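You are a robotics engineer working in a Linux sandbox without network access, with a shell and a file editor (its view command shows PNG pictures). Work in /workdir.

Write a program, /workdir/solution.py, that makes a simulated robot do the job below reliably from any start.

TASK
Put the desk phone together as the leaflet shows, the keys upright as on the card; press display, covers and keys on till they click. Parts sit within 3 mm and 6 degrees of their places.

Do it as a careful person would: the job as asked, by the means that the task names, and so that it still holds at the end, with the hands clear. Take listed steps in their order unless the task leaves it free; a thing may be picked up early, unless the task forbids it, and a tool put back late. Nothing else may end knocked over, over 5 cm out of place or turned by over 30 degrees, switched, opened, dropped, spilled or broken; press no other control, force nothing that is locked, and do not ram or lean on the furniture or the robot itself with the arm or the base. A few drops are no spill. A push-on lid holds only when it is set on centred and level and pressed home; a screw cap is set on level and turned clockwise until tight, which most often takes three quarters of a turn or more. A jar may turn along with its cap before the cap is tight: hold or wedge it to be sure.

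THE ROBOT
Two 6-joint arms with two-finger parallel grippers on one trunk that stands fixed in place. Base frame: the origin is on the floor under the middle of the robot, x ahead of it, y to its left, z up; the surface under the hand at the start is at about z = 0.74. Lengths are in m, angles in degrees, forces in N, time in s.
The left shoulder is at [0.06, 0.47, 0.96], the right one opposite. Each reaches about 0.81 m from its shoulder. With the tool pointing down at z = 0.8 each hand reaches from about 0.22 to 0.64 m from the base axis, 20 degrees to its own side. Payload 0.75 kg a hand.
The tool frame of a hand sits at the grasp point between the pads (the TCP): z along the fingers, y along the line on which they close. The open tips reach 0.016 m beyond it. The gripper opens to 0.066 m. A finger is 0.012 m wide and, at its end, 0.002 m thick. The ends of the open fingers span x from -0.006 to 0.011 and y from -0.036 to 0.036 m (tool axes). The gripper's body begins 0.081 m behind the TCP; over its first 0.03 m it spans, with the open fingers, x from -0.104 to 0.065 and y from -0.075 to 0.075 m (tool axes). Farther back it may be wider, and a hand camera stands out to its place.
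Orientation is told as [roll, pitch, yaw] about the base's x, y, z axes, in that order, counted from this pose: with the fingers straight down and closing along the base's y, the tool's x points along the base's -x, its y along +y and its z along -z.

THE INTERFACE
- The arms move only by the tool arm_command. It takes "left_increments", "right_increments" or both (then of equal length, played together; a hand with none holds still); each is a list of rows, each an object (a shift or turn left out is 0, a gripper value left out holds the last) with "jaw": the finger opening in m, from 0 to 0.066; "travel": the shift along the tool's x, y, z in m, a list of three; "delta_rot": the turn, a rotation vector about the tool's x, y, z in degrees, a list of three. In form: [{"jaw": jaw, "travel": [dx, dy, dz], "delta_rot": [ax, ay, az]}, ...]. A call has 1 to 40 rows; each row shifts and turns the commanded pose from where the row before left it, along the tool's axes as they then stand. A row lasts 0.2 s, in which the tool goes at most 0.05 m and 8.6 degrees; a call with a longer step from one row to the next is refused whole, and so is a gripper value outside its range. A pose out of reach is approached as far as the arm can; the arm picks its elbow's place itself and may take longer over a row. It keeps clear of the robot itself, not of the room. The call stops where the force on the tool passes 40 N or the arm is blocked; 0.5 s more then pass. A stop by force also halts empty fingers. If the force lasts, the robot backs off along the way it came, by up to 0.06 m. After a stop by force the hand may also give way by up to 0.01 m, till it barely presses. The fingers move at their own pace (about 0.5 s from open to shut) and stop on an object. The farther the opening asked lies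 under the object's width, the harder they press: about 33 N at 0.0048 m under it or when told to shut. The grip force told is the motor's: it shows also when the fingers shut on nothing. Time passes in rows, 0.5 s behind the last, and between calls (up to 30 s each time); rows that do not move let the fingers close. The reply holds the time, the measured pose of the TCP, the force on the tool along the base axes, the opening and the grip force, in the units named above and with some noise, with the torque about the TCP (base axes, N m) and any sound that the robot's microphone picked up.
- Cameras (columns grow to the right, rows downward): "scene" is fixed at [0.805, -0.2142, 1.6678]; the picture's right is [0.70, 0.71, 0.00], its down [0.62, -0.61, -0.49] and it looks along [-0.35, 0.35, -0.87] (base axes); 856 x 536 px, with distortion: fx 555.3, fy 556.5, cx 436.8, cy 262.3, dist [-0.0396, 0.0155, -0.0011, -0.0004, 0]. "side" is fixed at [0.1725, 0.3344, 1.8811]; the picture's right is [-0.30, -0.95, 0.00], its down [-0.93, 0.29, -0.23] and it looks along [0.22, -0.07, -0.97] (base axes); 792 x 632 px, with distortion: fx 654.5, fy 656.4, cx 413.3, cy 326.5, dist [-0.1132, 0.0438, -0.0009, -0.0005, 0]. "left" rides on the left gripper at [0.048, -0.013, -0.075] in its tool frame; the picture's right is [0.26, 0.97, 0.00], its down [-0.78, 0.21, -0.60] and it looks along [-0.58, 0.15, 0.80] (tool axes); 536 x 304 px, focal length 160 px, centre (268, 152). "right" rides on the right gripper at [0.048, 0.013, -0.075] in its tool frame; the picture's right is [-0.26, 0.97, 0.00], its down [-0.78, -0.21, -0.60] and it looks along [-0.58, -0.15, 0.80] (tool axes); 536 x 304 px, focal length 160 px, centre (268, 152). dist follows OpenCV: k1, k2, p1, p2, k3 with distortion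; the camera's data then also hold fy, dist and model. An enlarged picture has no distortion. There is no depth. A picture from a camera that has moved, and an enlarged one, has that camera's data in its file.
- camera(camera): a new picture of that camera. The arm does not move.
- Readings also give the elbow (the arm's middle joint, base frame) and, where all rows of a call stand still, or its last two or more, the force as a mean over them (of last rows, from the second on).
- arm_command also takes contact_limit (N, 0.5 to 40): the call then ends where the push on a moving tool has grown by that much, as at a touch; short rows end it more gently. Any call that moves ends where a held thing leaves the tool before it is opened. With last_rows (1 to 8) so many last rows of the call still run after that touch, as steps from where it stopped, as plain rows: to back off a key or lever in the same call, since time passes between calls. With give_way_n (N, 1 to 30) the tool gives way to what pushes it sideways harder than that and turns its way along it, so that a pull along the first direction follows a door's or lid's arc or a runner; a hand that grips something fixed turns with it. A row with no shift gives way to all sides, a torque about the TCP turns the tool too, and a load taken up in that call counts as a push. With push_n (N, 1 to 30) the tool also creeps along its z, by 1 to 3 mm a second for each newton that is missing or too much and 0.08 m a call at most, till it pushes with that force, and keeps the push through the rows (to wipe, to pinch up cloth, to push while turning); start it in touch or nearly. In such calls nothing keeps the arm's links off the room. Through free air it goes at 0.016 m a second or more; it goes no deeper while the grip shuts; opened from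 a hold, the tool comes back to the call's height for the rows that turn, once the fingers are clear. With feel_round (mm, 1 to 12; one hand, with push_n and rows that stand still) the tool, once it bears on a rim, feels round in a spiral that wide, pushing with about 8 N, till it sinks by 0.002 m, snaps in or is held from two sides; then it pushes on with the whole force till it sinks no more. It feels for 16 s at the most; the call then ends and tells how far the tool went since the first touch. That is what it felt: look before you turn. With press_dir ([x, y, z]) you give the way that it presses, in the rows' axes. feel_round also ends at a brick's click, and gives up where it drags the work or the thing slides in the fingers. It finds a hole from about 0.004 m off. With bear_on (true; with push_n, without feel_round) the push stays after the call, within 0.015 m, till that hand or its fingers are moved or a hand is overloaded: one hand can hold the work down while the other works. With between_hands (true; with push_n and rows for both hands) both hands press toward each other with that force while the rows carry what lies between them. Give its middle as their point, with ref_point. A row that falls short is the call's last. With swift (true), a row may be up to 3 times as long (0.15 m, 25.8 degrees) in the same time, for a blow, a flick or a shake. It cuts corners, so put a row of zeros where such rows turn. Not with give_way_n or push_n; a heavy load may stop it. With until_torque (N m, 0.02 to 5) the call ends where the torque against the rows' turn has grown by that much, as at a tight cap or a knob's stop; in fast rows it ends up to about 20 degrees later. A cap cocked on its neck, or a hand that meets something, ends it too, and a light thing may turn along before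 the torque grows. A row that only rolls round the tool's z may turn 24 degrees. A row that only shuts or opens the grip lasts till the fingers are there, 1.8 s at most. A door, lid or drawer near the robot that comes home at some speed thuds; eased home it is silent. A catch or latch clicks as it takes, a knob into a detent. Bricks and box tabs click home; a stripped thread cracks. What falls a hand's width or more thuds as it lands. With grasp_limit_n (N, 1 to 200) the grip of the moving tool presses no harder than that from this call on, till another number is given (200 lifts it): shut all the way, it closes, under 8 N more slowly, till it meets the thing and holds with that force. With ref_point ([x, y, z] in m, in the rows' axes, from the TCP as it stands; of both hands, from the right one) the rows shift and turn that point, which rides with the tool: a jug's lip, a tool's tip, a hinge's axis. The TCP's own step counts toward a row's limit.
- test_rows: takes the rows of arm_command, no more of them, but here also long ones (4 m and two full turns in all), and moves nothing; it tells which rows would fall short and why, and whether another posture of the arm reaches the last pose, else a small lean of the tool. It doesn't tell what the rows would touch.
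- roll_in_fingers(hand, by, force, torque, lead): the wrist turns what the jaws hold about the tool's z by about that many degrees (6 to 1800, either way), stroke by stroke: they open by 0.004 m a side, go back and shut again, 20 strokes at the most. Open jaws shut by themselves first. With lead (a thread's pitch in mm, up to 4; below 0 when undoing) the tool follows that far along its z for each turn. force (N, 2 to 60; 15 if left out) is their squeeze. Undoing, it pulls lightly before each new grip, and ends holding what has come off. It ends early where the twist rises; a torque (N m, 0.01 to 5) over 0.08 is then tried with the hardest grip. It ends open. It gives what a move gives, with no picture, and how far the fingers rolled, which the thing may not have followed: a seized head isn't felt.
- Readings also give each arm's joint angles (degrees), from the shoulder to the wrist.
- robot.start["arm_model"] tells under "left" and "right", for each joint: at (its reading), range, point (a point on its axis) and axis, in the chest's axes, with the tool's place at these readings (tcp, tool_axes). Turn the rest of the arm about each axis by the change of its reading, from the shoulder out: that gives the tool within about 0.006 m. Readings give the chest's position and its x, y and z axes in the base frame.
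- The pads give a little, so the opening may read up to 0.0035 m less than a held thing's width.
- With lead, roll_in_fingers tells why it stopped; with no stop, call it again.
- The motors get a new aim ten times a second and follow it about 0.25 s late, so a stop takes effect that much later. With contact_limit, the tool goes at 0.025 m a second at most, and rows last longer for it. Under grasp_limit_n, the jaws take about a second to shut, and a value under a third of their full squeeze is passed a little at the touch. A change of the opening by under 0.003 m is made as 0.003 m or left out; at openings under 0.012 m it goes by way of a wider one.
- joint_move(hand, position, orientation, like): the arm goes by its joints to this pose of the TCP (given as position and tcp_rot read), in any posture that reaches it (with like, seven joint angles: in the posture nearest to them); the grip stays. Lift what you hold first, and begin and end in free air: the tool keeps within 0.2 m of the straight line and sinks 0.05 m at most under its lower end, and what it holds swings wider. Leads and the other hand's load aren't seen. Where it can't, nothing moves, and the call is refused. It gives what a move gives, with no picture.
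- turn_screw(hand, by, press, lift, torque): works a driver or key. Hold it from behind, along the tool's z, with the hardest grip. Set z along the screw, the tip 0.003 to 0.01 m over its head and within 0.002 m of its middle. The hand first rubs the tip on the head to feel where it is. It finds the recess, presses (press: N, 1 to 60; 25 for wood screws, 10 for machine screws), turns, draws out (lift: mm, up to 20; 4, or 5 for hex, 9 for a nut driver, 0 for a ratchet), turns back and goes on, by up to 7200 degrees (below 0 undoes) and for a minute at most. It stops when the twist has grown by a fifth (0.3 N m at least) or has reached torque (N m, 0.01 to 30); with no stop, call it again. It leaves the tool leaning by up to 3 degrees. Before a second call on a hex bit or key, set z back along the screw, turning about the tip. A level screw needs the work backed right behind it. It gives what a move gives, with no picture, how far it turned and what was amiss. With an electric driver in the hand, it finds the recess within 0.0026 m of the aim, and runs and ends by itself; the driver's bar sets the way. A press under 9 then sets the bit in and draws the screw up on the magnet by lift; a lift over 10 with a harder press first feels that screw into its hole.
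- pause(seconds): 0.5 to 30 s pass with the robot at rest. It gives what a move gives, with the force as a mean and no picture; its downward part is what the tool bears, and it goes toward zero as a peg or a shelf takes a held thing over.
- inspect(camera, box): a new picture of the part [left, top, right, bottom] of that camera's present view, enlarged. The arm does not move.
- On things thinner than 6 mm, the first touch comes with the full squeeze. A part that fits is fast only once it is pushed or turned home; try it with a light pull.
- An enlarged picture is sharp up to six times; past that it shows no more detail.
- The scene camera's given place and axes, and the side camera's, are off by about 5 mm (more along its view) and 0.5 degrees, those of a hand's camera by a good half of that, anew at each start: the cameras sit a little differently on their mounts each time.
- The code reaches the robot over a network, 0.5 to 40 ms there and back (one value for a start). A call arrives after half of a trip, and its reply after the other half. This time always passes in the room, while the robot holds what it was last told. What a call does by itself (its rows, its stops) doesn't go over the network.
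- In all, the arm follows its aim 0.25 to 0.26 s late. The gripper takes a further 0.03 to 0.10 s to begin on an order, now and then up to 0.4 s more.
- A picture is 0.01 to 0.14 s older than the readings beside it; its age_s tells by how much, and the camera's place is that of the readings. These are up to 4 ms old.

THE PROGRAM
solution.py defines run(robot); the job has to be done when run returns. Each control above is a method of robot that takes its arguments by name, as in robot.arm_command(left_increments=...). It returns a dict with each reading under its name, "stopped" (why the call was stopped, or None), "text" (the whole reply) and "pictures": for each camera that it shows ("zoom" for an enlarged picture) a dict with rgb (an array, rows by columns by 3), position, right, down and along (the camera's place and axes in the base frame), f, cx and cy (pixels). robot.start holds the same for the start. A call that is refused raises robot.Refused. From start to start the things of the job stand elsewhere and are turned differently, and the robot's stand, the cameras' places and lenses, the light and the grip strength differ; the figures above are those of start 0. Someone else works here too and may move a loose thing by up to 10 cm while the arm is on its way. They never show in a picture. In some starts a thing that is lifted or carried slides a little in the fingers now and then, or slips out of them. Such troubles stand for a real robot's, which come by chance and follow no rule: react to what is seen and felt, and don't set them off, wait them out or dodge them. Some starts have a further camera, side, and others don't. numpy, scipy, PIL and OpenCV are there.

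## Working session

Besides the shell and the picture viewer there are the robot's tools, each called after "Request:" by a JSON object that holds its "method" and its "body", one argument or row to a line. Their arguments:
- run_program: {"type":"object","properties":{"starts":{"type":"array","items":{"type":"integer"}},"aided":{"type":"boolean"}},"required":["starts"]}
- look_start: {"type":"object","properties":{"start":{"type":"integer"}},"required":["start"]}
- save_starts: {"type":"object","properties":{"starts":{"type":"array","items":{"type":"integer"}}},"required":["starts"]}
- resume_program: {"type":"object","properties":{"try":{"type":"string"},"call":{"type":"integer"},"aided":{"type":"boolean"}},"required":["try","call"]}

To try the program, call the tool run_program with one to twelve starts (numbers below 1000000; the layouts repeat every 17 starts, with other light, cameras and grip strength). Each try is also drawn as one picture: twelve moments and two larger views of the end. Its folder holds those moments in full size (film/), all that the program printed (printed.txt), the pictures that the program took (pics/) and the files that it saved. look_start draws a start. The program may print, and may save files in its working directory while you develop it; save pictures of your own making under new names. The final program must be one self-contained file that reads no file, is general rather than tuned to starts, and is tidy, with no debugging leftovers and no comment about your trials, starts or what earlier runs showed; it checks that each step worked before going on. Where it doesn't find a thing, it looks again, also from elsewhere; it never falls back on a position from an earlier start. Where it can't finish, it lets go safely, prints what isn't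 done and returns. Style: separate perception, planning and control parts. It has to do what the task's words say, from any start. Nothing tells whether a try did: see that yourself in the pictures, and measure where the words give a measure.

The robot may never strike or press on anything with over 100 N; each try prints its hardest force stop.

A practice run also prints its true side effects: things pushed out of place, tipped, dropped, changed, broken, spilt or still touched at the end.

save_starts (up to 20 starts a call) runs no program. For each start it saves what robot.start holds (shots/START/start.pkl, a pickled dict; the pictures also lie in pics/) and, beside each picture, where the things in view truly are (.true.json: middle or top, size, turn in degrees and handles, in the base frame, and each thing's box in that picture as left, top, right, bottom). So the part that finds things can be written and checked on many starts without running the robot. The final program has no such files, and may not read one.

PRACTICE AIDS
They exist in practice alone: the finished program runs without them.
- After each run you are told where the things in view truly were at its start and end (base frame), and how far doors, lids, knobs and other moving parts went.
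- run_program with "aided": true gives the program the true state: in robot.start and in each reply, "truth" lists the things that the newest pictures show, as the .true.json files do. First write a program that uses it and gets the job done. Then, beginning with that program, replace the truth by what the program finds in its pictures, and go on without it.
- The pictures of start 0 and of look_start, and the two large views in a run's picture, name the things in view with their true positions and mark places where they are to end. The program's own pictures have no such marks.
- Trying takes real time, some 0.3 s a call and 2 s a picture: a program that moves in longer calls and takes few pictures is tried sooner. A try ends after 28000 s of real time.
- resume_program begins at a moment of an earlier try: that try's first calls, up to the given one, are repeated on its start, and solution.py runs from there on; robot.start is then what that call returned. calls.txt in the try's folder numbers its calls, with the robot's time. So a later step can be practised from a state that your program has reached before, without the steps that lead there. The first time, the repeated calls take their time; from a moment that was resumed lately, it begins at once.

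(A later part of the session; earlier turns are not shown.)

View /workdir/view/nine.jpg

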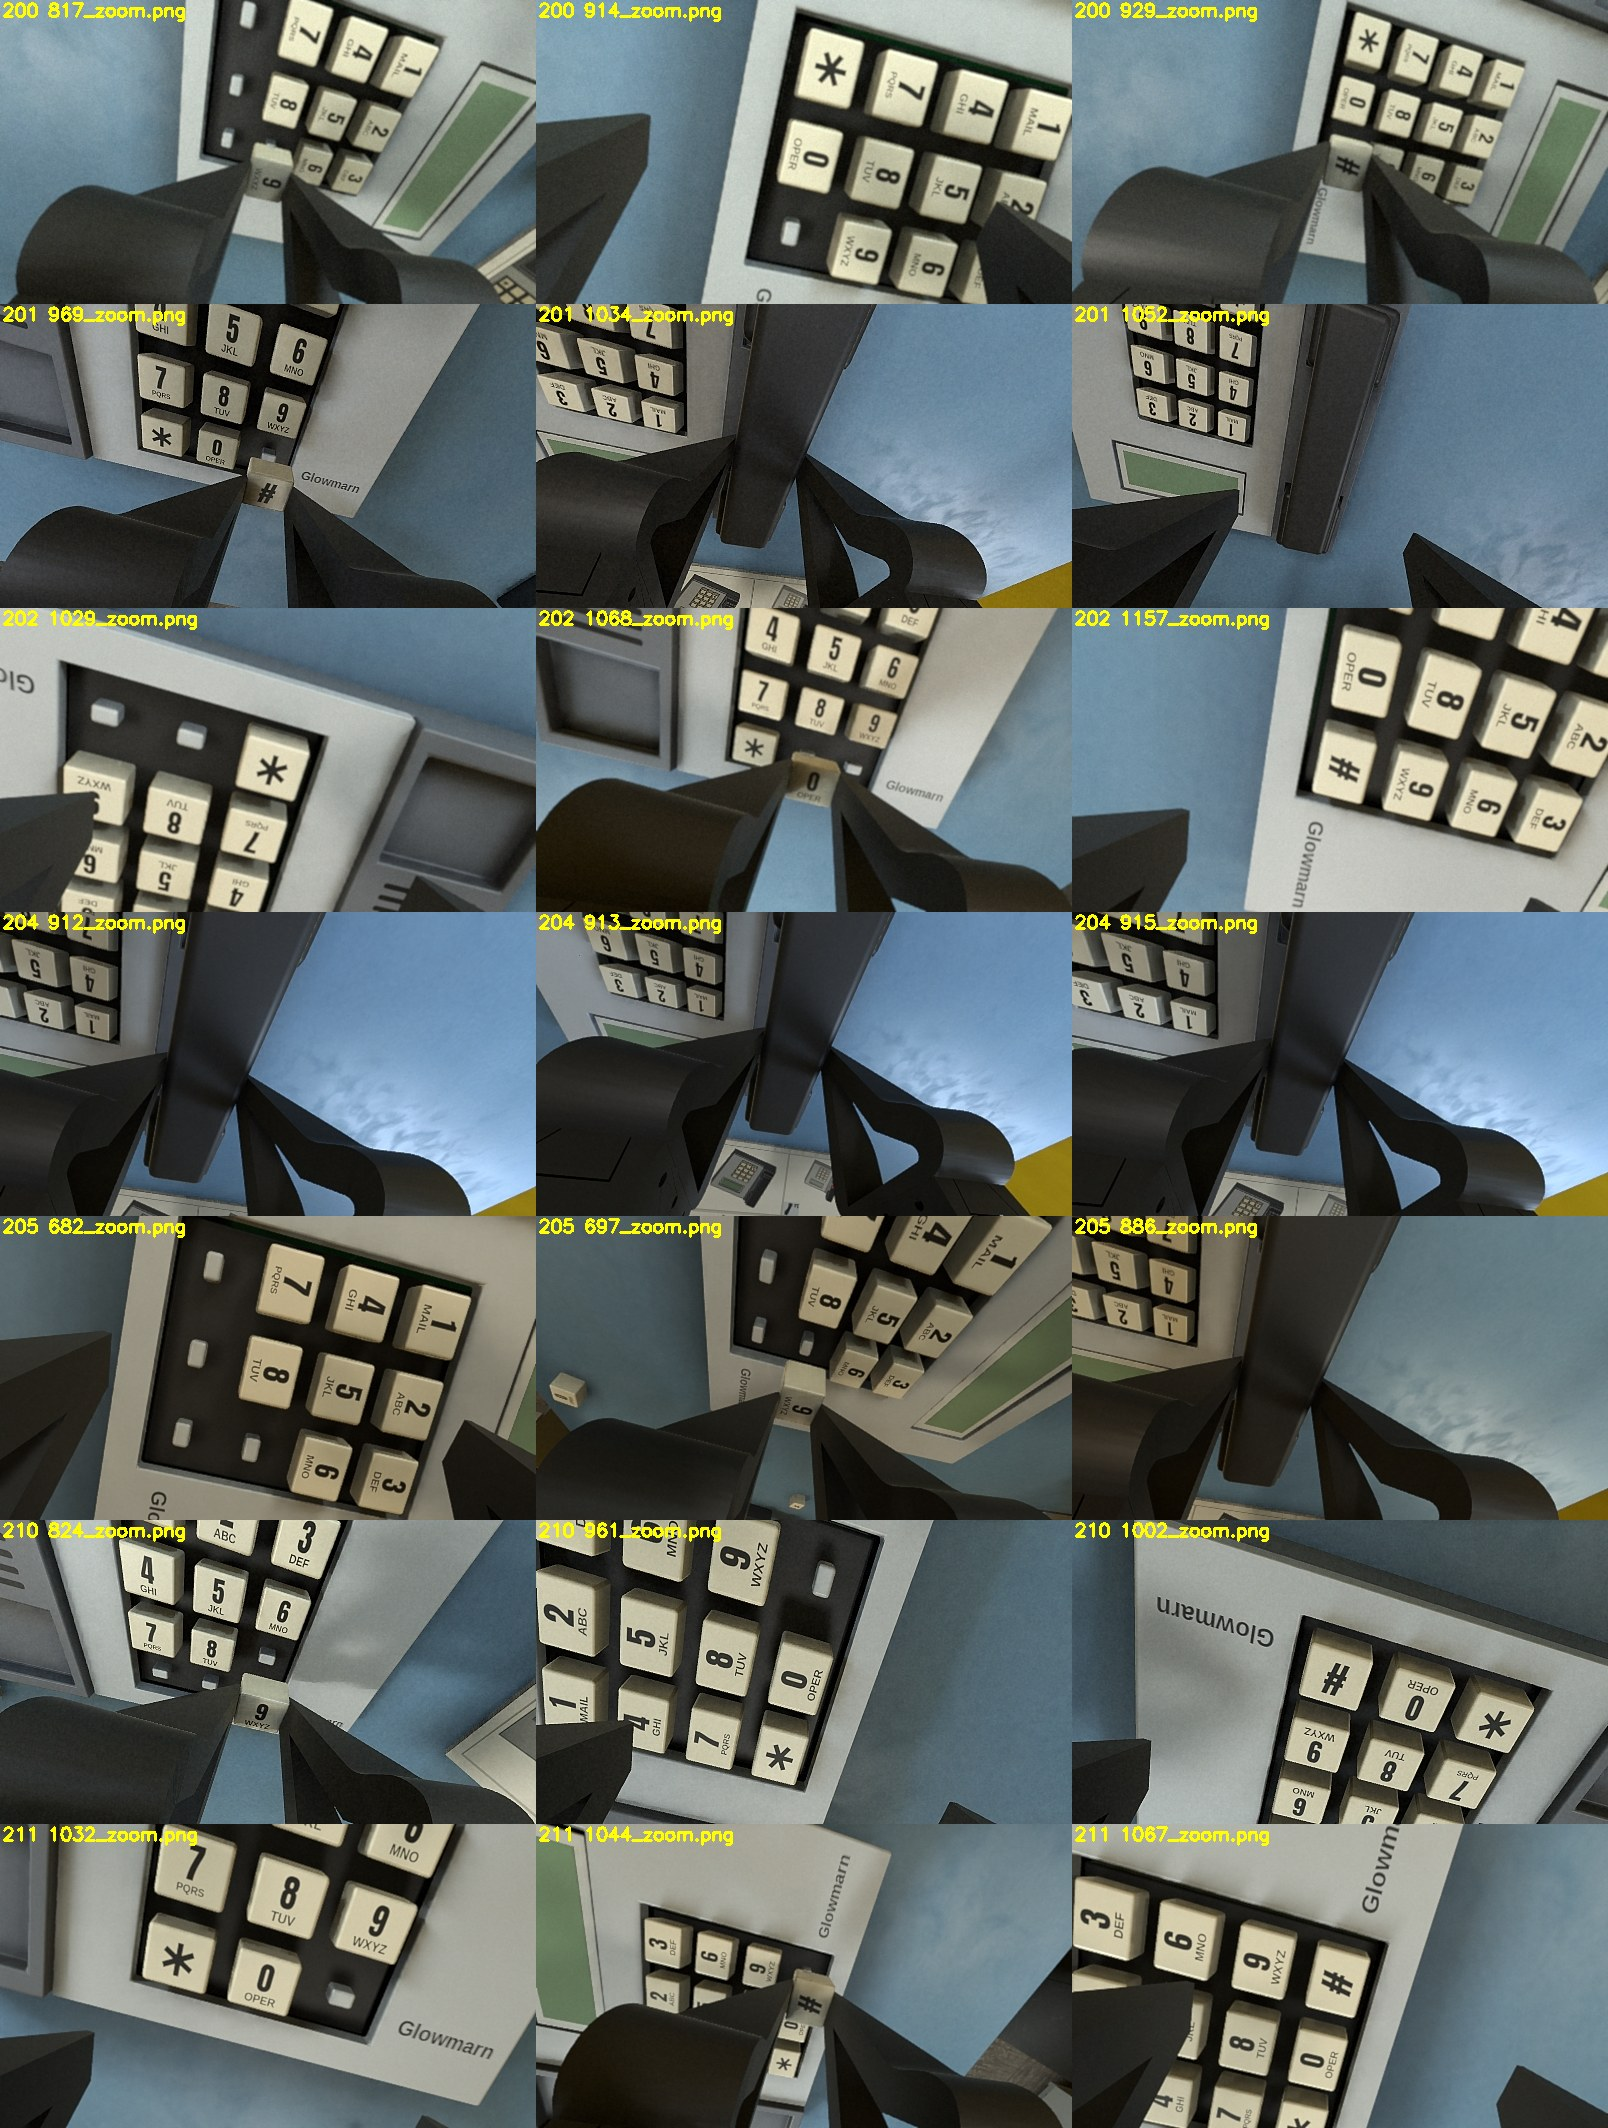

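Request:
{"method": "run_program", "body": {
  "starts": [212,213,214,215,216,233,250,267,231,232,219,229]
}}

```text
start 212: the program ran to its end; ended at 1369 s after 1018 calls; force stops 0; side effects: none; picture: runs/056_start212/film.png
truly, at the start (base frame, m): phone tub middle [0.502, 0.171, 0.752], turned -90.0 degrees; circuit board middle [0.393, 0.404, 0.751], turned -89.0 degrees; phone speaker middle [0.316, 0.284, 0.748], turned 6.0 degrees; hook plunger middle [0.682, 0.08, 0.757], turned 43.0 degrees; spare handset middle [0.434, -0.233, 0.758], turned -90.0 degrees; phone display middle [0.343, 0.097, 0.75], turned -96.0 degrees; cradle cover middle [0.434, 0.618, 0.749], turned 103.0 degrees; keypad cover middle [0.617, 0.414, 0.746], turned -171.0 degrees; eight keycap middle [0.307, 0.224, 0.747], turned -167.0 degrees; star keycap middle [0.289, 0.003, 0.747], turned 113.0 degrees; three keycap middle [0.668, 0.151, 0.747], turned 176.0 degrees; five keycap middle [0.559, -0.079, 0.747], turned -38.0 degrees; pound keycap middle [0.354, -0.091, 0.747], turned -65.0 degrees; one keycap middle [0.638, 0.06, 0.747], turned 36.0 degrees; seven keycap middle [0.395, -0.019, 0.747], turned -116.0 degrees; zero keycap middle [0.375, 0.218, 0.747], turned 90.0 degrees
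truly, at the end (base frame, m): phone tub middle [0.504, 0.169, 0.752], turned -91.0 degrees; circuit board middle [0.504, 0.14, 0.76], turned -91.0 degrees; phone speaker middle [0.477, 0.245, 0.754], turned 124.0 degrees; hook plunger middle [0.525, 0.244, 0.763], turned -91.0 degrees; spare handset middle [0.505, 0.245, 0.787], turned -92.0 degrees; phone display middle [0.559, 0.139, 0.761], turned 89.0 degrees; cradle cover middle [0.505, 0.245, 0.768], turned -91.0 degrees; keypad cover middle [0.503, 0.14, 0.766], turned -91.0 degrees; eight keycap middle [0.461, 0.152, 0.772], turned -91.0 degrees; star keycap middle [0.438, 0.179, 0.772], turned -91.0 degrees; three keycap middle [0.506, 0.126, 0.772], turned -91.0 degrees; five keycap middle [0.484, 0.152, 0.772], turned -91.0 degrees; pound keycap middle [0.437, 0.127, 0.772], turned -91.0 degrees; one keycap middle [0.507, 0.178, 0.772], turned -91.0 degrees; seven keycap middle [0.461, 0.178, 0.772], turned -91.0 degrees; zero keycap middle [0.438, 0.153, 0.772], turned -91.0 degrees
Setback with the key 2: the key 2 is not where it was
The phone is put together.

start 213: the program ran to its end; ended at 1484 s after 1104 calls; force stops 0; side effects: none; picture: runs/056_start213/film.png
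truly, at the start (base frame, m): phone tub middle [0.45, 0.207, 0.752], turned -90.0 degrees; circuit board middle [0.325, 0.409, 0.751], turned -87.0 degrees; phone speaker middle [0.262, 0.201, 0.748], turned 136.0 degrees; hook plunger middle [0.304, 0.281, 0.757], turned -152.0 degrees; spare handset middle [0.606, 0.047, 0.758], turned 168.0 degrees; phone display middle [0.314, -0.19, 0.75], turned -14.0 degrees; cradle cover middle [0.291, 0.595, 0.749], turned 26.0 degrees; keypad cover middle [0.547, 0.587, 0.746], turned 157.0 degrees; eight keycap middle [0.36, -0.056, 0.747], turned -93.0 degrees; star keycap middle [0.457, -0.087, 0.747], turned -106.0 degrees; three keycap middle [0.376, 0.031, 0.747], turned 159.0 degrees; five keycap middle [0.612, 0.243, 0.747], turned -94.0 degrees; pound keycap middle [0.255, 0.026, 0.747], turned -98.0 degrees; one keycap middle [0.507, -0.104, 0.747], turned 101.0 degrees; seven keycap middle [0.366, -0.123, 0.747], turned 15.0 degrees; zero keycap middle [0.444, 0.018, 0.747], turned 138.0 degrees
truly, at the end (base frame, m): phone tub middle [0.467, 0.211, 0.752], turned -89.0 degrees; circuit board middle [0.468, 0.182, 0.76], turned -89.0 degrees; phone speaker middle [0.438, 0.286, 0.754], turned -134.0 degrees; hook plunger middle [0.485, 0.287, 0.763], turned -89.0 degrees; spare handset middle [0.466, 0.286, 0.787], turned -89.0 degrees; phone display middle [0.523, 0.183, 0.761], turned -89.0 degrees; cradle cover middle [0.466, 0.286, 0.768], turned -89.0 degrees; keypad cover middle [0.467, 0.181, 0.766], turned -89.0 degrees; eight keycap middle [0.424, 0.193, 0.772], turned -90.0 degrees; star keycap middle [0.401, 0.219, 0.772], turned -90.0 degrees; three keycap middle [0.471, 0.168, 0.772],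 turned -89.0 degrees; five keycap middle [0.447, 0.194, 0.772], turned -89.0 degrees; pound keycap middle [0.402, 0.167, 0.772], turned -90.0 degrees; one keycap middle [0.47, 0.22, 0.772], turned -89.0 degrees; seven keycap middle [0.424, 0.219, 0.772], turned -89.0 degrees; zero keycap middle [0.401, 0.193, 0.772], turned -89.0 degrees
The phone is put together.

start 214: the program ran to its end; ended at 1367 s after 1007 calls; force stops 0; side effects: none; picture: runs/056_start214/film.png
truly, at the start (base frame, m): phone tub middle [0.457, 0.078, 0.752], turned -94.0 degrees; circuit board middle [0.363, 0.322, 0.751], turned -93.0 degrees; phone speaker middle [0.254, 0.123, 0.748], turned -89.0 degrees; hook plunger middle [0.309, 0.053, 0.757], turned 123.0 degrees; spare handset middle [0.363, -0.288, 0.758], turned -169.0 degrees; phone display middle [0.295, -0.048, 0.75], turned 75.0 degrees; cradle cover middle [0.345, 0.537, 0.749], turned 136.0 degrees; keypad cover middle [0.589, 0.375, 0.746], turned 4.0 degrees; eight keycap middle [0.276, 0.202, 0.747], turned 175.0 degrees; star keycap middle [0.63, -0.074, 0.747], turned 166.0 degrees; three keycap middle [0.594, -0.213, 0.747], turned 1.0 degrees; five keycap middle [0.369, -0.106, 0.747], turned -92.0 degrees; pound keycap middle [0.451, -0.13, 0.747], turned 89.0 degrees; one keycap middle [0.258, -0.181, 0.747], turned -98.0 degrees; seven keycap middle [0.409, -0.074, 0.747], turned 79.0 degrees; zero keycap middle [0.571, -0.281, 0.747], turned 107.0 degrees
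truly, at the end (base frame, m): phone tub middle [0.468, 0.085, 0.752], turned -91.0 degrees; circuit board middle [0.467, 0.056, 0.76], turned -91.0 degrees; phone speaker middle [0.441, 0.162, 0.754], turned 1.0 degrees; hook plunger middle [0.489, 0.16, 0.763], turned -91.0 degrees; spare handset middle [0.47, 0.161, 0.787], turned -91.0 degrees; phone display middle [0.522, 0.055, 0.761], turned 89.0 degrees; cradle cover middle [0.47, 0.161, 0.768], turned -91.0 degrees; keypad cover middle [0.467, 0.056, 0.766], turned -91.0 degrees; eight keycap middle [0.424, 0.069, 0.772], turned -92.0 degrees; star keycap middle [0.402, 0.096, 0.772], turned -92.0 degrees; three keycap middle [0.469, 0.042, 0.772], turned -91.0 degrees; five keycap middle [0.447, 0.069, 0.772], turned -92.0 degrees; pound keycap middle [0.4, 0.044, 0.772], turned -90.0 degrees; one keycap middle [0.471, 0.094, 0.772], turned -92.0 degrees; seven keycap middle [0.425, 0.095, 0.772], turned -92.0 degrees; zero keycap middle [0.401, 0.07, 0.772], turned -91.0 degrees
Setback with the keypad cover: the keypad cover is not where it was
The phone is put together.

start 215: the program ran to its end; ended at 1391 s after 1058 calls; force stops 0; side effects: none; picture: runs/056_start215/film.png
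truly, at the start (base frame, m): phone tub middle [0.479, 0.127, 0.752], turned -86.0 degrees; circuit board middle [0.376, 0.37, 0.751], turned -12.0 degrees; phone speaker middle [0.343, 0.132, 0.748], turned -166.0 degrees; hook plunger middle [0.642, 0.264, 0.757], turned 36.0 degrees; spare handset middle [0.384, -0.22, 0.758], turned -140.0 degrees; phone display middle [0.307, 0.042, 0.75], turned -89.0 degrees; cradle cover middle [0.433, 0.602, 0.749], turned 9.0 degrees; keypad cover middle [0.589, 0.439, 0.746], turned 1.0 degrees; eight keycap middle [0.544, -0.148, 0.747], turned -16.0 degrees; star keycap middle [0.529, -0.071, 0.747], turned 158.0 degrees; three keycap middle [0.457, -0.114, 0.747], turned -65.0 degrees; five keycap middle [0.619, -0.048, 0.747], turned -164.0 degrees; pound keycap middle [0.46, -0.017, 0.747], turned 108.0 degrees; one keycap middle [0.344, -0.097, 0.747], turned 94.0 degrees; seven keycap middle [0.322, 0.219, 0.747], turned -22.0 degrees; zero keycap middle [0.477, -0.073, 0.747], turned -29.0 degrees
truly, at the end (base frame, m): phone tub middle [0.493, 0.114, 0.752], turned -84.0 degrees; circuit board middle [0.496, 0.086, 0.76], turned -85.0 degrees; phone speaker middle [0.457, 0.187, 0.754], turned -162.0 degrees; hook plunger middle [0.505, 0.192, 0.763], turned 96.0 degrees; spare handset middle [0.486, 0.191, 0.787], turned -85.0 degrees; phone display middle [0.551, 0.091, 0.761], turned -84.0 degrees; cradle cover middle [0.486, 0.19, 0.768], turned -84.0 degrees; keypad cover middle [0.496, 0.085, 0.766], turned -84.0 degrees; eight keycap middle [0.451, 0.094, 0.772], turned -84.0 degrees; star keycap middle [0.426, 0.117, 0.772], turned -85.0 degrees; three keycap middle [0.5, 0.072, 0.772], turned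 -84.0 degrees; five keycap middle [0.474, 0.096, 0.772], turned -85.0 degrees; pound keycap middle [0.431, 0.066, 0.772], turned -85.0 degrees; one keycap middle [0.495, 0.124, 0.772], turned -84.0 degrees; seven keycap middle [0.449, 0.12, 0.772], turned -84.0 degrees; zero keycap middle [0.429, 0.091, 0.772], turned -85.0 degrees
Setback with the cradle cover: the cradle cover is not where it was
The phone is put together.

start 216: the program ran to its end; ended at 1405 s after 1069 calls; force stops 0; side effects: none; picture: runs/056_start216/film.png
truly, at the start (base frame, m): phone tub middle [0.555, 0.265, 0.752], turned 93.0 degrees; circuit board middle [0.382, 0.501, 0.751], turned -98.0 degrees; phone speaker middle [0.317, 0.294, 0.748], turned 172.0 degrees; hook plunger middle [0.304, 0.358, 0.757], turned -110.0 degrees; spare handset middle [0.442, -0.186, 0.758], turned 84.0 degrees; phone display middle [0.346, 0.158, 0.75], turned -73.0 degrees; cradle cover middle [0.4, 0.702, 0.749], turned 48.0 degrees; keypad cover middle [0.63, 0.525, 0.746], turned -1.0 degrees; eight keycap middle [0.338, -0.063, 0.747], turned -137.0 degrees; star keycap middle [0.479, -0.027, 0.747], turned -100.0 degrees; three keycap middle [0.647, -0.127, 0.747], turned -150.0 degrees; five keycap middle [0.684, 0.256, 0.747], turned -134.0 degrees; pound keycap middle [0.562, 0.081, 0.747], turned 135.0 degrees; one keycap middle [0.557, 0.122, 0.747], turned -2.0 degrees; seven keycap middle [0.41, 0.095, 0.747], turned 112.0 degrees; zero keycap middle [0.389, -0.006, 0.747], turned 147.0 degrees
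truly, at the end (base frame, m): phone tub middle [0.571, 0.247, 0.752], turned 95.0 degrees; circuit board middle [0.569, 0.276, 0.76], turned 94.0 degrees; spare handset middle [0.578, 0.171, 0.787], turned 95.0 degrees; phone display middle [0.514, 0.272, 0.761], turned 95.0 degrees; cradle cover middle [0.577, 0.171, 0.768], turned 95.0 degrees; keypad cover middle [0.568, 0.276, 0.766], turned 95.0 degrees; eight keycap middle [0.613, 0.267, 0.772], turned 94.0 degrees; star keycap middle [0.638, 0.243, 0.772], turned 94.0 degrees; three keycap middle [0.565, 0.29, 0.772], turned 94.0 degrees; five keycap middle [0.59, 0.266, 0.772], turned 94.0 degrees; pound keycap middle [0.634, 0.295, 0.772], turned 95.0 degrees; one keycap middle [0.569, 0.238, 0.772], turned 94.0 degrees; seven keycap middle [0.615, 0.241, 0.772], turned 95.0 degrees; zero keycap middle [0.636, 0.269, 0.772], turned 95.0 degrees; four keycap middle [0.592, 0.24, 0.772], turned 94.0 degrees; nine keycap middle [0.611, 0.293, 0.772], turned 95.0 degrees
Setback with the handset: the handset has slipped out
The phone is put together.

start 233: the program ran to its end; ended at 1944 s after 1201 calls; force stops 0; side effects: none; picture: runs/056_start233/film.png
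truly, at the start (base frame, m): phone tub middle [0.555, 0.265, 0.752], turned 93.0 degrees; circuit board middle [0.382, 0.501, 0.751], turned -98.0 degrees; phone speaker middle [0.317, 0.294, 0.748], turned 172.0 degrees; hook plunger middle [0.304, 0.358, 0.757], turned -110.0 degrees; spare handset middle [0.442, -0.186, 0.758], turned 84.0 degrees; phone display middle [0.346, 0.158, 0.75], turned -73.0 degrees; cradle cover middle [0.4, 0.702, 0.749], turned 48.0 degrees; keypad cover middle [0.63, 0.525, 0.746], turned -1.0 degrees; eight keycap middle [0.338, -0.063, 0.747], turned -137.0 degrees; star keycap middle [0.479, -0.027, 0.747], turned -100.0 degrees; three keycap middle [0.647, -0.127, 0.747], turned -150.0 degrees; five keycap middle [0.684, 0.256, 0.747], turned -134.0 degrees; pound keycap middle [0.562, 0.081, 0.747], turned 135.0 degrees; one keycap middle [0.557, 0.122, 0.747], turned -2.0 degrees; seven keycap middle [0.41, 0.095, 0.747], turned 112.0 degrees; zero keycap middle [0.389, -0.006, 0.747], turned 147.0 degrees
truly, at the end (base frame, m): phone tub middle [0.583, 0.238, 0.752], turned 87.0 degrees; circuit board middle [0.584, 0.266, 0.76], turned 87.0 degrees; phone speaker middle [0.607, 0.161, 0.754], turned -41.0 degrees; hook plunger middle [0.558, 0.163, 0.763], turned 87.0 degrees; spare handset middle [0.442, -0.186, 0.758], turned 84.0 degrees; phone display middle [0.529, 0.269, 0.761], turned 87.0 degrees; cradle cover middle [0.579, 0.162, 0.768], turned 87.0 degrees; keypad cover middle [0.584, 0.267, 0.766], turned 87.0 degrees; eight keycap middle [0.627, 0.252, 0.772], turned 87.0 degrees; star keycap middle [0.649, 0.225, 0.772], turned 87.0 degrees; three keycap middle [0.583, 0.281, 0.772], turned 88.0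 degrees; five keycap middle [0.686, 0.256, 0.747], turned -132.0 degrees; pound keycap middle [0.652, 0.277, 0.772], turned 87.0 degrees; one keycap middle [0.58, 0.229, 0.772], turned 87.0 degrees; seven keycap middle [0.626, 0.226, 0.772], turned 88.0 degrees; zero keycap middle [0.65, 0.251, 0.772], turned 87.0 degrees
Setback with the key 5: there is no way to take the key 5
Setback with the key 5: there is no way to take the key 5
Setback with the key 5: there is no way to take the key 5
Setback with the key 5: there is no way to take the key 5
Setback with the key 5: there is no way to take the key 5
Setback with the key 5: there is no way to take the key 5
Setback with the key 5: there is no way to take the key 5
Setback with the key 5: there is no way to take the key 5
Setback with the key 5: there is no way to take the key 5
Setback with the key 5: there is no way to take the key 5
Setback with the key 5: there is no way to take the key 5
Setback with the key 5: there is no way to take the key 5
Giving up: the key 5 could not be fitted
Not fitted: key 5, handset

start 250: the program ran to its end; ended at 2086 s after 1260 calls; force stops 0; side effects: none; picture: runs/056_start250/film.png
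truly, at the start (base frame, m): phone tub middle [0.555, 0.265, 0.752], turned 93.0 degrees; circuit board middle [0.382, 0.501, 0.751], turned -98.0 degrees; phone speaker middle [0.317, 0.294, 0.748], turned 172.0 degrees; hook plunger middle [0.304, 0.358, 0.757], turned -110.0 degrees; spare handset middle [0.442, -0.186, 0.758], turned 84.0 degrees; phone display middle [0.346, 0.158, 0.75], turned -73.0 degrees; cradle cover middle [0.4, 0.702, 0.749], turned 48.0 degrees; keypad cover middle [0.63, 0.525, 0.746], turned -1.0 degrees; eight keycap middle [0.338, -0.063, 0.747], turned -137.0 degrees; star keycap middle [0.479, -0.027, 0.747], turned -100.0 degrees; three keycap middle [0.647, -0.127, 0.747], turned -150.0 degrees; five keycap middle [0.684, 0.256, 0.747], turned -134.0 degrees; pound keycap middle [0.562, 0.081, 0.747], turned 135.0 degrees; one keycap middle [0.557, 0.122, 0.747], turned -2.0 degrees; seven keycap middle [0.41, 0.095, 0.747], turned 112.0 degrees; zero keycap middle [0.389, -0.006, 0.747], turned 147.0 degrees
truly, at the end (base frame, m): phone tub middle [0.583, 0.254, 0.752], turned 92.0 degrees; circuit board middle [0.581, 0.282, 0.76], turned 92.0 degrees; phone speaker middle [0.613, 0.179, 0.754], turned -37.0 degrees; hook plunger middle [0.566, 0.177, 0.763], turned 92.0 degrees; spare handset middle [0.442, -0.186, 0.758], turned 84.0 degrees; phone display middle [0.526, 0.28, 0.761], turned 92.0 degrees; cradle cover middle [0.585, 0.178, 0.768], turned 92.0 degrees; keypad cover middle [0.582, 0.283, 0.766], turned 92.0 degrees; eight keycap middle [0.625, 0.272, 0.772], turned 92.0 degrees; star keycap middle [0.649, 0.247, 0.772], turned 92.0 degrees; three keycap middle [0.578, 0.296, 0.772], turned 93.0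 degrees; five keycap middle [0.689, 0.256, 0.747], turned -131.0 degrees; pound keycap middle [0.647, 0.299, 0.772], turned 92.0 degrees; one keycap middle [0.58, 0.244, 0.772], turned 92.0 degrees; seven keycap middle [0.626, 0.246, 0.772], turned 93.0 degrees; zero keycap middle [0.648, 0.273, 0.772], turned 92.0 degrees
Setback with the key 5: there is no way to take the key 5
Setback with the key 5: there is no way to take the key 5
Setback with the key 5: there is no way to take the key 5
Setback with the key 5: there is no way to take the key 5
Setback with the key 5: there is no way to take the key 5
Setback with the key 5: there is no way to take the key 5
Setback with the key 5: there is no way to take the key 5
Setback with the key 5: there is no way to take the key 5
Setback with the key 5: there is no way to take the key 5
Setback with the key 5: there is no way to take the key 5
Setback with the key 5: there is no way to take the key 5
Setback with the key 5: there is no way to take the key 5
Giving up: the key 5 could not be fitted
Not fitted: key 5, handset

start 267: the program ran to its end; ended at 1287 s after 995 calls; force stops 0; side effects: none; picture: runs/056_start267/film.png
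truly, at the start (base frame, m): phone tub middle [0.555, 0.265, 0.752], turned 93.0 degrees; circuit board middle [0.382, 0.501, 0.751], turned -98.0 degrees; phone speaker middle [0.317, 0.294, 0.748], turned 172.0 degrees; hook plunger middle [0.304, 0.358, 0.757], turned -110.0 degrees; spare handset middle [0.442, -0.186, 0.758], turned 84.0 degrees; phone display middle [0.346, 0.158, 0.75], turned -73.0 degrees; cradle cover middle [0.4, 0.702, 0.749], turned 48.0 degrees; keypad cover middle [0.63, 0.525, 0.746], turned -1.0 degrees; eight keycap middle [0.338, -0.063, 0.747], turned -137.0 degrees; star keycap middle [0.479, -0.027, 0.747], turned -100.0 degrees; three keycap middle [0.647, -0.127, 0.747], turned -150.0 degrees; five keycap middle [0.684, 0.256, 0.747], turned -134.0 degrees; pound keycap middle [0.562, 0.081, 0.747], turned 135.0 degrees; one keycap middle [0.557, 0.122, 0.747], turned -2.0 degrees; seven keycap middle [0.41, 0.095, 0.747], turned 112.0 degrees; zero keycap middle [0.389, -0.006, 0.747], turned 147.0 degrees
truly, at the end (base frame, m): phone tub middle [0.562, 0.243, 0.752], turned 93.0 degrees; circuit board middle [0.561, 0.272, 0.76], turned 93.0 degrees; phone speaker middle [0.595, 0.169, 0.754], turned -37.0 degrees; hook plunger middle [0.547, 0.167, 0.763], turned 93.0 degrees; spare handset middle [0.566, 0.168, 0.787], turned 93.0 degrees; phone display middle [0.507, 0.269, 0.761], turned 93.0 degrees; cradle cover middle [0.567, 0.168, 0.768], turned 93.0 degrees; keypad cover middle [0.561, 0.273, 0.766], turned 93.0 degrees; eight keycap middle [0.606, 0.263, 0.772], turned 93.0 degrees; star keycap middle [0.63, 0.238, 0.772], turned 93.0 degrees; three keycap middle [0.558, 0.286, 0.772], turned 93.0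 degrees; five keycap middle [0.583, 0.261, 0.772], turned 93.0 degrees; pound keycap middle [0.627, 0.29, 0.772], turned 93.0 degrees; one keycap middle [0.561, 0.234, 0.772], turned 93.0 degrees; seven keycap middle [0.607, 0.237, 0.772], turned 94.0 degrees; zero keycap middle [0.628, 0.264, 0.772], turned 93.0 degrees
The phone is put together.

start 231: the program ran to its end; ended at 1480 s after 1024 calls; force stops 0; side effects: none; picture: runs/056_start231/film.png
truly, at the start (base frame, m): phone tub middle [0.457, 0.078, 0.752], turned -94.0 degrees; circuit board middle [0.363, 0.322, 0.751], turned -93.0 degrees; phone speaker middle [0.254, 0.123, 0.748], turned -89.0 degrees; hook plunger middle [0.309, 0.053, 0.757], turned 123.0 degrees; spare handset middle [0.363, -0.288, 0.758], turned -169.0 degrees; phone display middle [0.295, -0.048, 0.75], turned 75.0 degrees; cradle cover middle [0.345, 0.537, 0.749], turned 136.0 degrees; keypad cover middle [0.589, 0.375, 0.746], turned 4.0 degrees; eight keycap middle [0.276, 0.202, 0.747], turned 175.0 degrees; star keycap middle [0.63, -0.074, 0.747], turned 166.0 degrees; three keycap middle [0.594, -0.213, 0.747], turned 1.0 degrees; five keycap middle [0.369, -0.106, 0.747], turned -92.0 degrees; pound keycap middle [0.451, -0.13, 0.747], turned 89.0 degrees; one keycap middle [0.258, -0.181, 0.747], turned -98.0 degrees; seven keycap middle [0.409, -0.074, 0.747], turned 79.0 degrees; zero keycap middle [0.571, -0.281, 0.747], turned 107.0 degrees
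truly, at the end (base frame, m): phone tub middle [0.465, 0.073, 0.752], turned -92.0 degrees; circuit board middle [0.464, 0.045, 0.76], turned -92.0 degrees; phone speaker middle [0.44, 0.15, 0.754], turned -1.0 degrees; hook plunger middle [0.488, 0.148, 0.763], turned -92.0 degrees; spare handset middle [0.467, 0.149, 0.787], turned -92.0 degrees; phone display middle [0.519, 0.043, 0.761], turned 88.0 degrees; cradle cover middle [0.468, 0.149, 0.768], turned -92.0 degrees; keypad cover middle [0.464, 0.044, 0.766], turned -92.0 degrees; eight keycap middle [0.421, 0.058, 0.772], turned -92.0 degrees; star keycap middle [0.399, 0.085, 0.772], turned -92.0 degrees; three keycap middle [0.466, 0.03, 0.772], turned -92.0 degrees; five keycap middle [0.444, 0.057, 0.772], turned -92.0 degrees; pound keycap middle [0.397, 0.033, 0.772], turned -92.0 degrees; one keycap middle [0.468, 0.082, 0.772], turned -92.0 degrees; seven keycap middle [0.422, 0.084, 0.772], turned -92.0 degrees; zero keycap middle [0.398, 0.059, 0.772], turned -93.0 degrees
The phone is put together.

start 232: the program ran to its end; ended at 1399 s after 1026 calls; force stops 0; side effects: none; picture: runs/056_start232/film.png
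truly, at the start (base frame, m): phone tub middle [0.479, 0.127, 0.752], turned -86.0 degrees; circuit board middle [0.376, 0.37, 0.751], turned -12.0 degrees; phone speaker middle [0.343, 0.132, 0.748], turned -166.0 degrees; hook plunger middle [0.642, 0.264, 0.757], turned 36.0 degrees; spare handset middle [0.384, -0.22, 0.758], turned -140.0 degrees; phone display middle [0.307, 0.042, 0.75], turned -89.0 degrees; cradle cover middle [0.433, 0.602, 0.749], turned 9.0 degrees; keypad cover middle [0.589, 0.439, 0.746], turned 1.0 degrees; eight keycap middle [0.544, -0.148, 0.747], turned -16.0 degrees; star keycap middle [0.529, -0.071, 0.747], turned 158.0 degrees; three keycap middle [0.457, -0.114, 0.747], turned -65.0 degrees; five keycap middle [0.619, -0.048, 0.747], turned -164.0 degrees; pound keycap middle [0.46, -0.017, 0.747], turned 108.0 degrees; one keycap middle [0.344, -0.097, 0.747], turned 94.0 degrees; seven keycap middle [0.322, 0.219, 0.747], turned -22.0 degrees; zero keycap middle [0.477, -0.073, 0.747], turned -29.0 degrees
truly, at the end (base frame, m): phone tub middle [0.501, 0.119, 0.752], turned -88.0 degrees; circuit board middle [0.502, 0.091, 0.76], turned -88.0 degrees; phone speaker middle [0.47, 0.194, 0.754], turned -163.0 degrees; hook plunger middle [0.518, 0.196, 0.763], turned 92.0 degrees; spare handset middle [0.499, 0.195, 0.787], turned -88.0 degrees; phone display middle [0.557, 0.093, 0.761], turned -88.0 degrees; cradle cover middle [0.498, 0.195, 0.768], turned -88.0 degrees; keypad cover middle [0.502, 0.09, 0.766], turned -88.0 degrees; eight keycap middle [0.458, 0.101, 0.772], turned -88.0 degrees; star keycap middle [0.434, 0.127, 0.772], turned -88.0 degrees; three keycap middle [0.505, 0.077, 0.772], turned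 -89.0 degrees; five keycap middle [0.481, 0.102, 0.772], turned -88.0 degrees; pound keycap middle [0.436, 0.075, 0.772], turned -88.0 degrees; one keycap middle [0.503, 0.129, 0.772], turned -88.0 degrees; seven keycap middle [0.457, 0.127, 0.772], turned -88.0 degrees; zero keycap middle [0.435, 0.101, 0.772], turned -88.0 degrees
Setback with the handset: the handset is not where it was
The phone is put together.

start 219: the program ran to its end; ended at 1600 s after 1195 calls; force stops 0; side effects: none; picture: runs/056_start219/film.png
truly, at the start (base frame, m): phone tub middle [0.587, 0.164, 0.752], turned -168.0 degrees; circuit board middle [0.412, 0.391, 0.751], turned -88.0 degrees; phone speaker middle [0.412, -0.018, 0.748], turned -41.0 degrees; hook plunger middle [0.424, -0.154, 0.757], turned 111.0 degrees; spare handset middle [0.453, -0.297, 0.758], turned 139.0 degrees; phone display middle [0.322, 0.104, 0.75], turned -116.0 degrees; cradle cover middle [0.417, 0.595, 0.749], turned -80.0 degrees; keypad cover middle [0.596, 0.406, 0.746], turned -2.0 degrees; eight keycap middle [0.475, -0.174, 0.747], turned 105.0 degrees; star keycap middle [0.527, -0.082, 0.747], turned -44.0 degrees; three keycap middle [0.357, -0.119, 0.747], turned -66.0 degrees; five keycap middle [0.515, -0.163, 0.747], turned 85.0 degrees; pound keycap middle [0.553, -0.03, 0.747], turned -40.0 degrees; one keycap middle [0.402, 0.051, 0.747], turned -38.0 degrees; seven keycap middle [0.485, -0.057, 0.747], turned 152.0 degrees; zero keycap middle [0.464, -0.119, 0.747], turned 85.0 degrees
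truly, at the end (base frame, m): phone tub middle [0.545, 0.158, 0.752], turned -158.0 degrees; circuit board middle [0.519, 0.147, 0.76], turned -158.0 degrees; phone speaker middle [0.604, 0.213, 0.754], turned 12.0 degrees; hook plunger middle [0.623, 0.169, 0.763], turned -158.0 degrees; spare handset middle [0.615, 0.187, 0.787], turned -158.0 degrees; phone display middle [0.539, 0.096, 0.761], turned 22.0 degrees; cradle cover middle [0.615, 0.187, 0.768], turned -158.0 degrees; keypad cover middle [0.518, 0.147, 0.766], turned -158.0 degrees; eight keycap middle [0.513, 0.192, 0.772], turned -158.0 degrees; star keycap middle [0.528, 0.223, 0.772], turned -158.0 degrees; three keycap middle [0.507, 0.139, 0.772], turned -158.0 degrees; five keycap middle [0.522, 0.17, 0.772], turned -157.0 degrees; pound keycap middle [0.48, 0.203, 0.772], turned -158.0 degrees; one keycap middle [0.555, 0.159, 0.772], turned -158.0 degrees; seven keycap middle [0.537, 0.201, 0.772], turned -157.0 degrees; zero keycap middle [0.504, 0.213, 0.772], turned -158.0 degrees
Setback with the cradle cover: the cradle cover has slipped out
The phone is put together.

start 229: the program ran to its end; ended at 1417 s after 1027 calls; force stops 0; side effects: none; picture: runs/056_start229/film.png
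truly, at the start (base frame, m): phone tub middle [0.502, 0.171, 0.752], turned -90.0 degrees; circuit board middle [0.393, 0.404, 0.751], turned -89.0 degrees; phone speaker middle [0.316, 0.284, 0.748], turned 6.0 degrees; hook plunger middle [0.682, 0.08, 0.757], turned 43.0 degrees; spare handset middle [0.434, -0.233, 0.758], turned -90.0 degrees; phone display middle [0.343, 0.097, 0.75], turned -96.0 degrees; cradle cover middle [0.434, 0.618, 0.749], turned 103.0 degrees; keypad cover middle [0.617, 0.414, 0.746], turned -171.0 degrees; eight keycap middle [0.307, 0.224, 0.747], turned -167.0 degrees; star keycap middle [0.289, 0.003, 0.747], turned 113.0 degrees; three keycap middle [0.668, 0.151, 0.747], turned 176.0 degrees; five keycap middle [0.559, -0.079, 0.747], turned -38.0 degrees; pound keycap middle [0.354, -0.091, 0.747], turned -65.0 degrees; one keycap middle [0.638, 0.06, 0.747], turned 36.0 degrees; seven keycap middle [0.395, -0.019, 0.747], turned -116.0 degrees; zero keycap middle [0.375, 0.218, 0.747], turned 90.0 degrees
truly, at the end (base frame, m): phone tub middle [0.506, 0.177, 0.752], turned -90.0 degrees; circuit board middle [0.505, 0.148, 0.76], turned -90.0 degrees; phone speaker middle [0.478, 0.253, 0.754], turned 124.0 degrees; hook plunger middle [0.526, 0.253, 0.763], turned -90.0 degrees; spare handset middle [0.506, 0.253, 0.787], turned -90.0 degrees; phone display middle [0.56, 0.148, 0.761], turned 90.0 degrees; cradle cover middle [0.506, 0.253, 0.768], turned -90.0 degrees; keypad cover middle [0.505, 0.148, 0.766], turned -90.0 degrees; eight keycap middle [0.462, 0.161, 0.772], turned -90.0 degrees; star keycap middle [0.439, 0.187, 0.772], turned -90.0 degrees; three keycap middle [0.507, 0.134, 0.772], turned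 -90.0 degrees; five keycap middle [0.485, 0.16, 0.772], turned -90.0 degrees; pound keycap middle [0.438, 0.135, 0.772], turned -90.0 degrees; one keycap middle [0.508, 0.186, 0.772], turned -91.0 degrees; seven keycap middle [0.462, 0.186, 0.772], turned -90.0 degrees; zero keycap middle [0.439, 0.161, 0.772], turned -90.0 degrees
The phone is put together.
```

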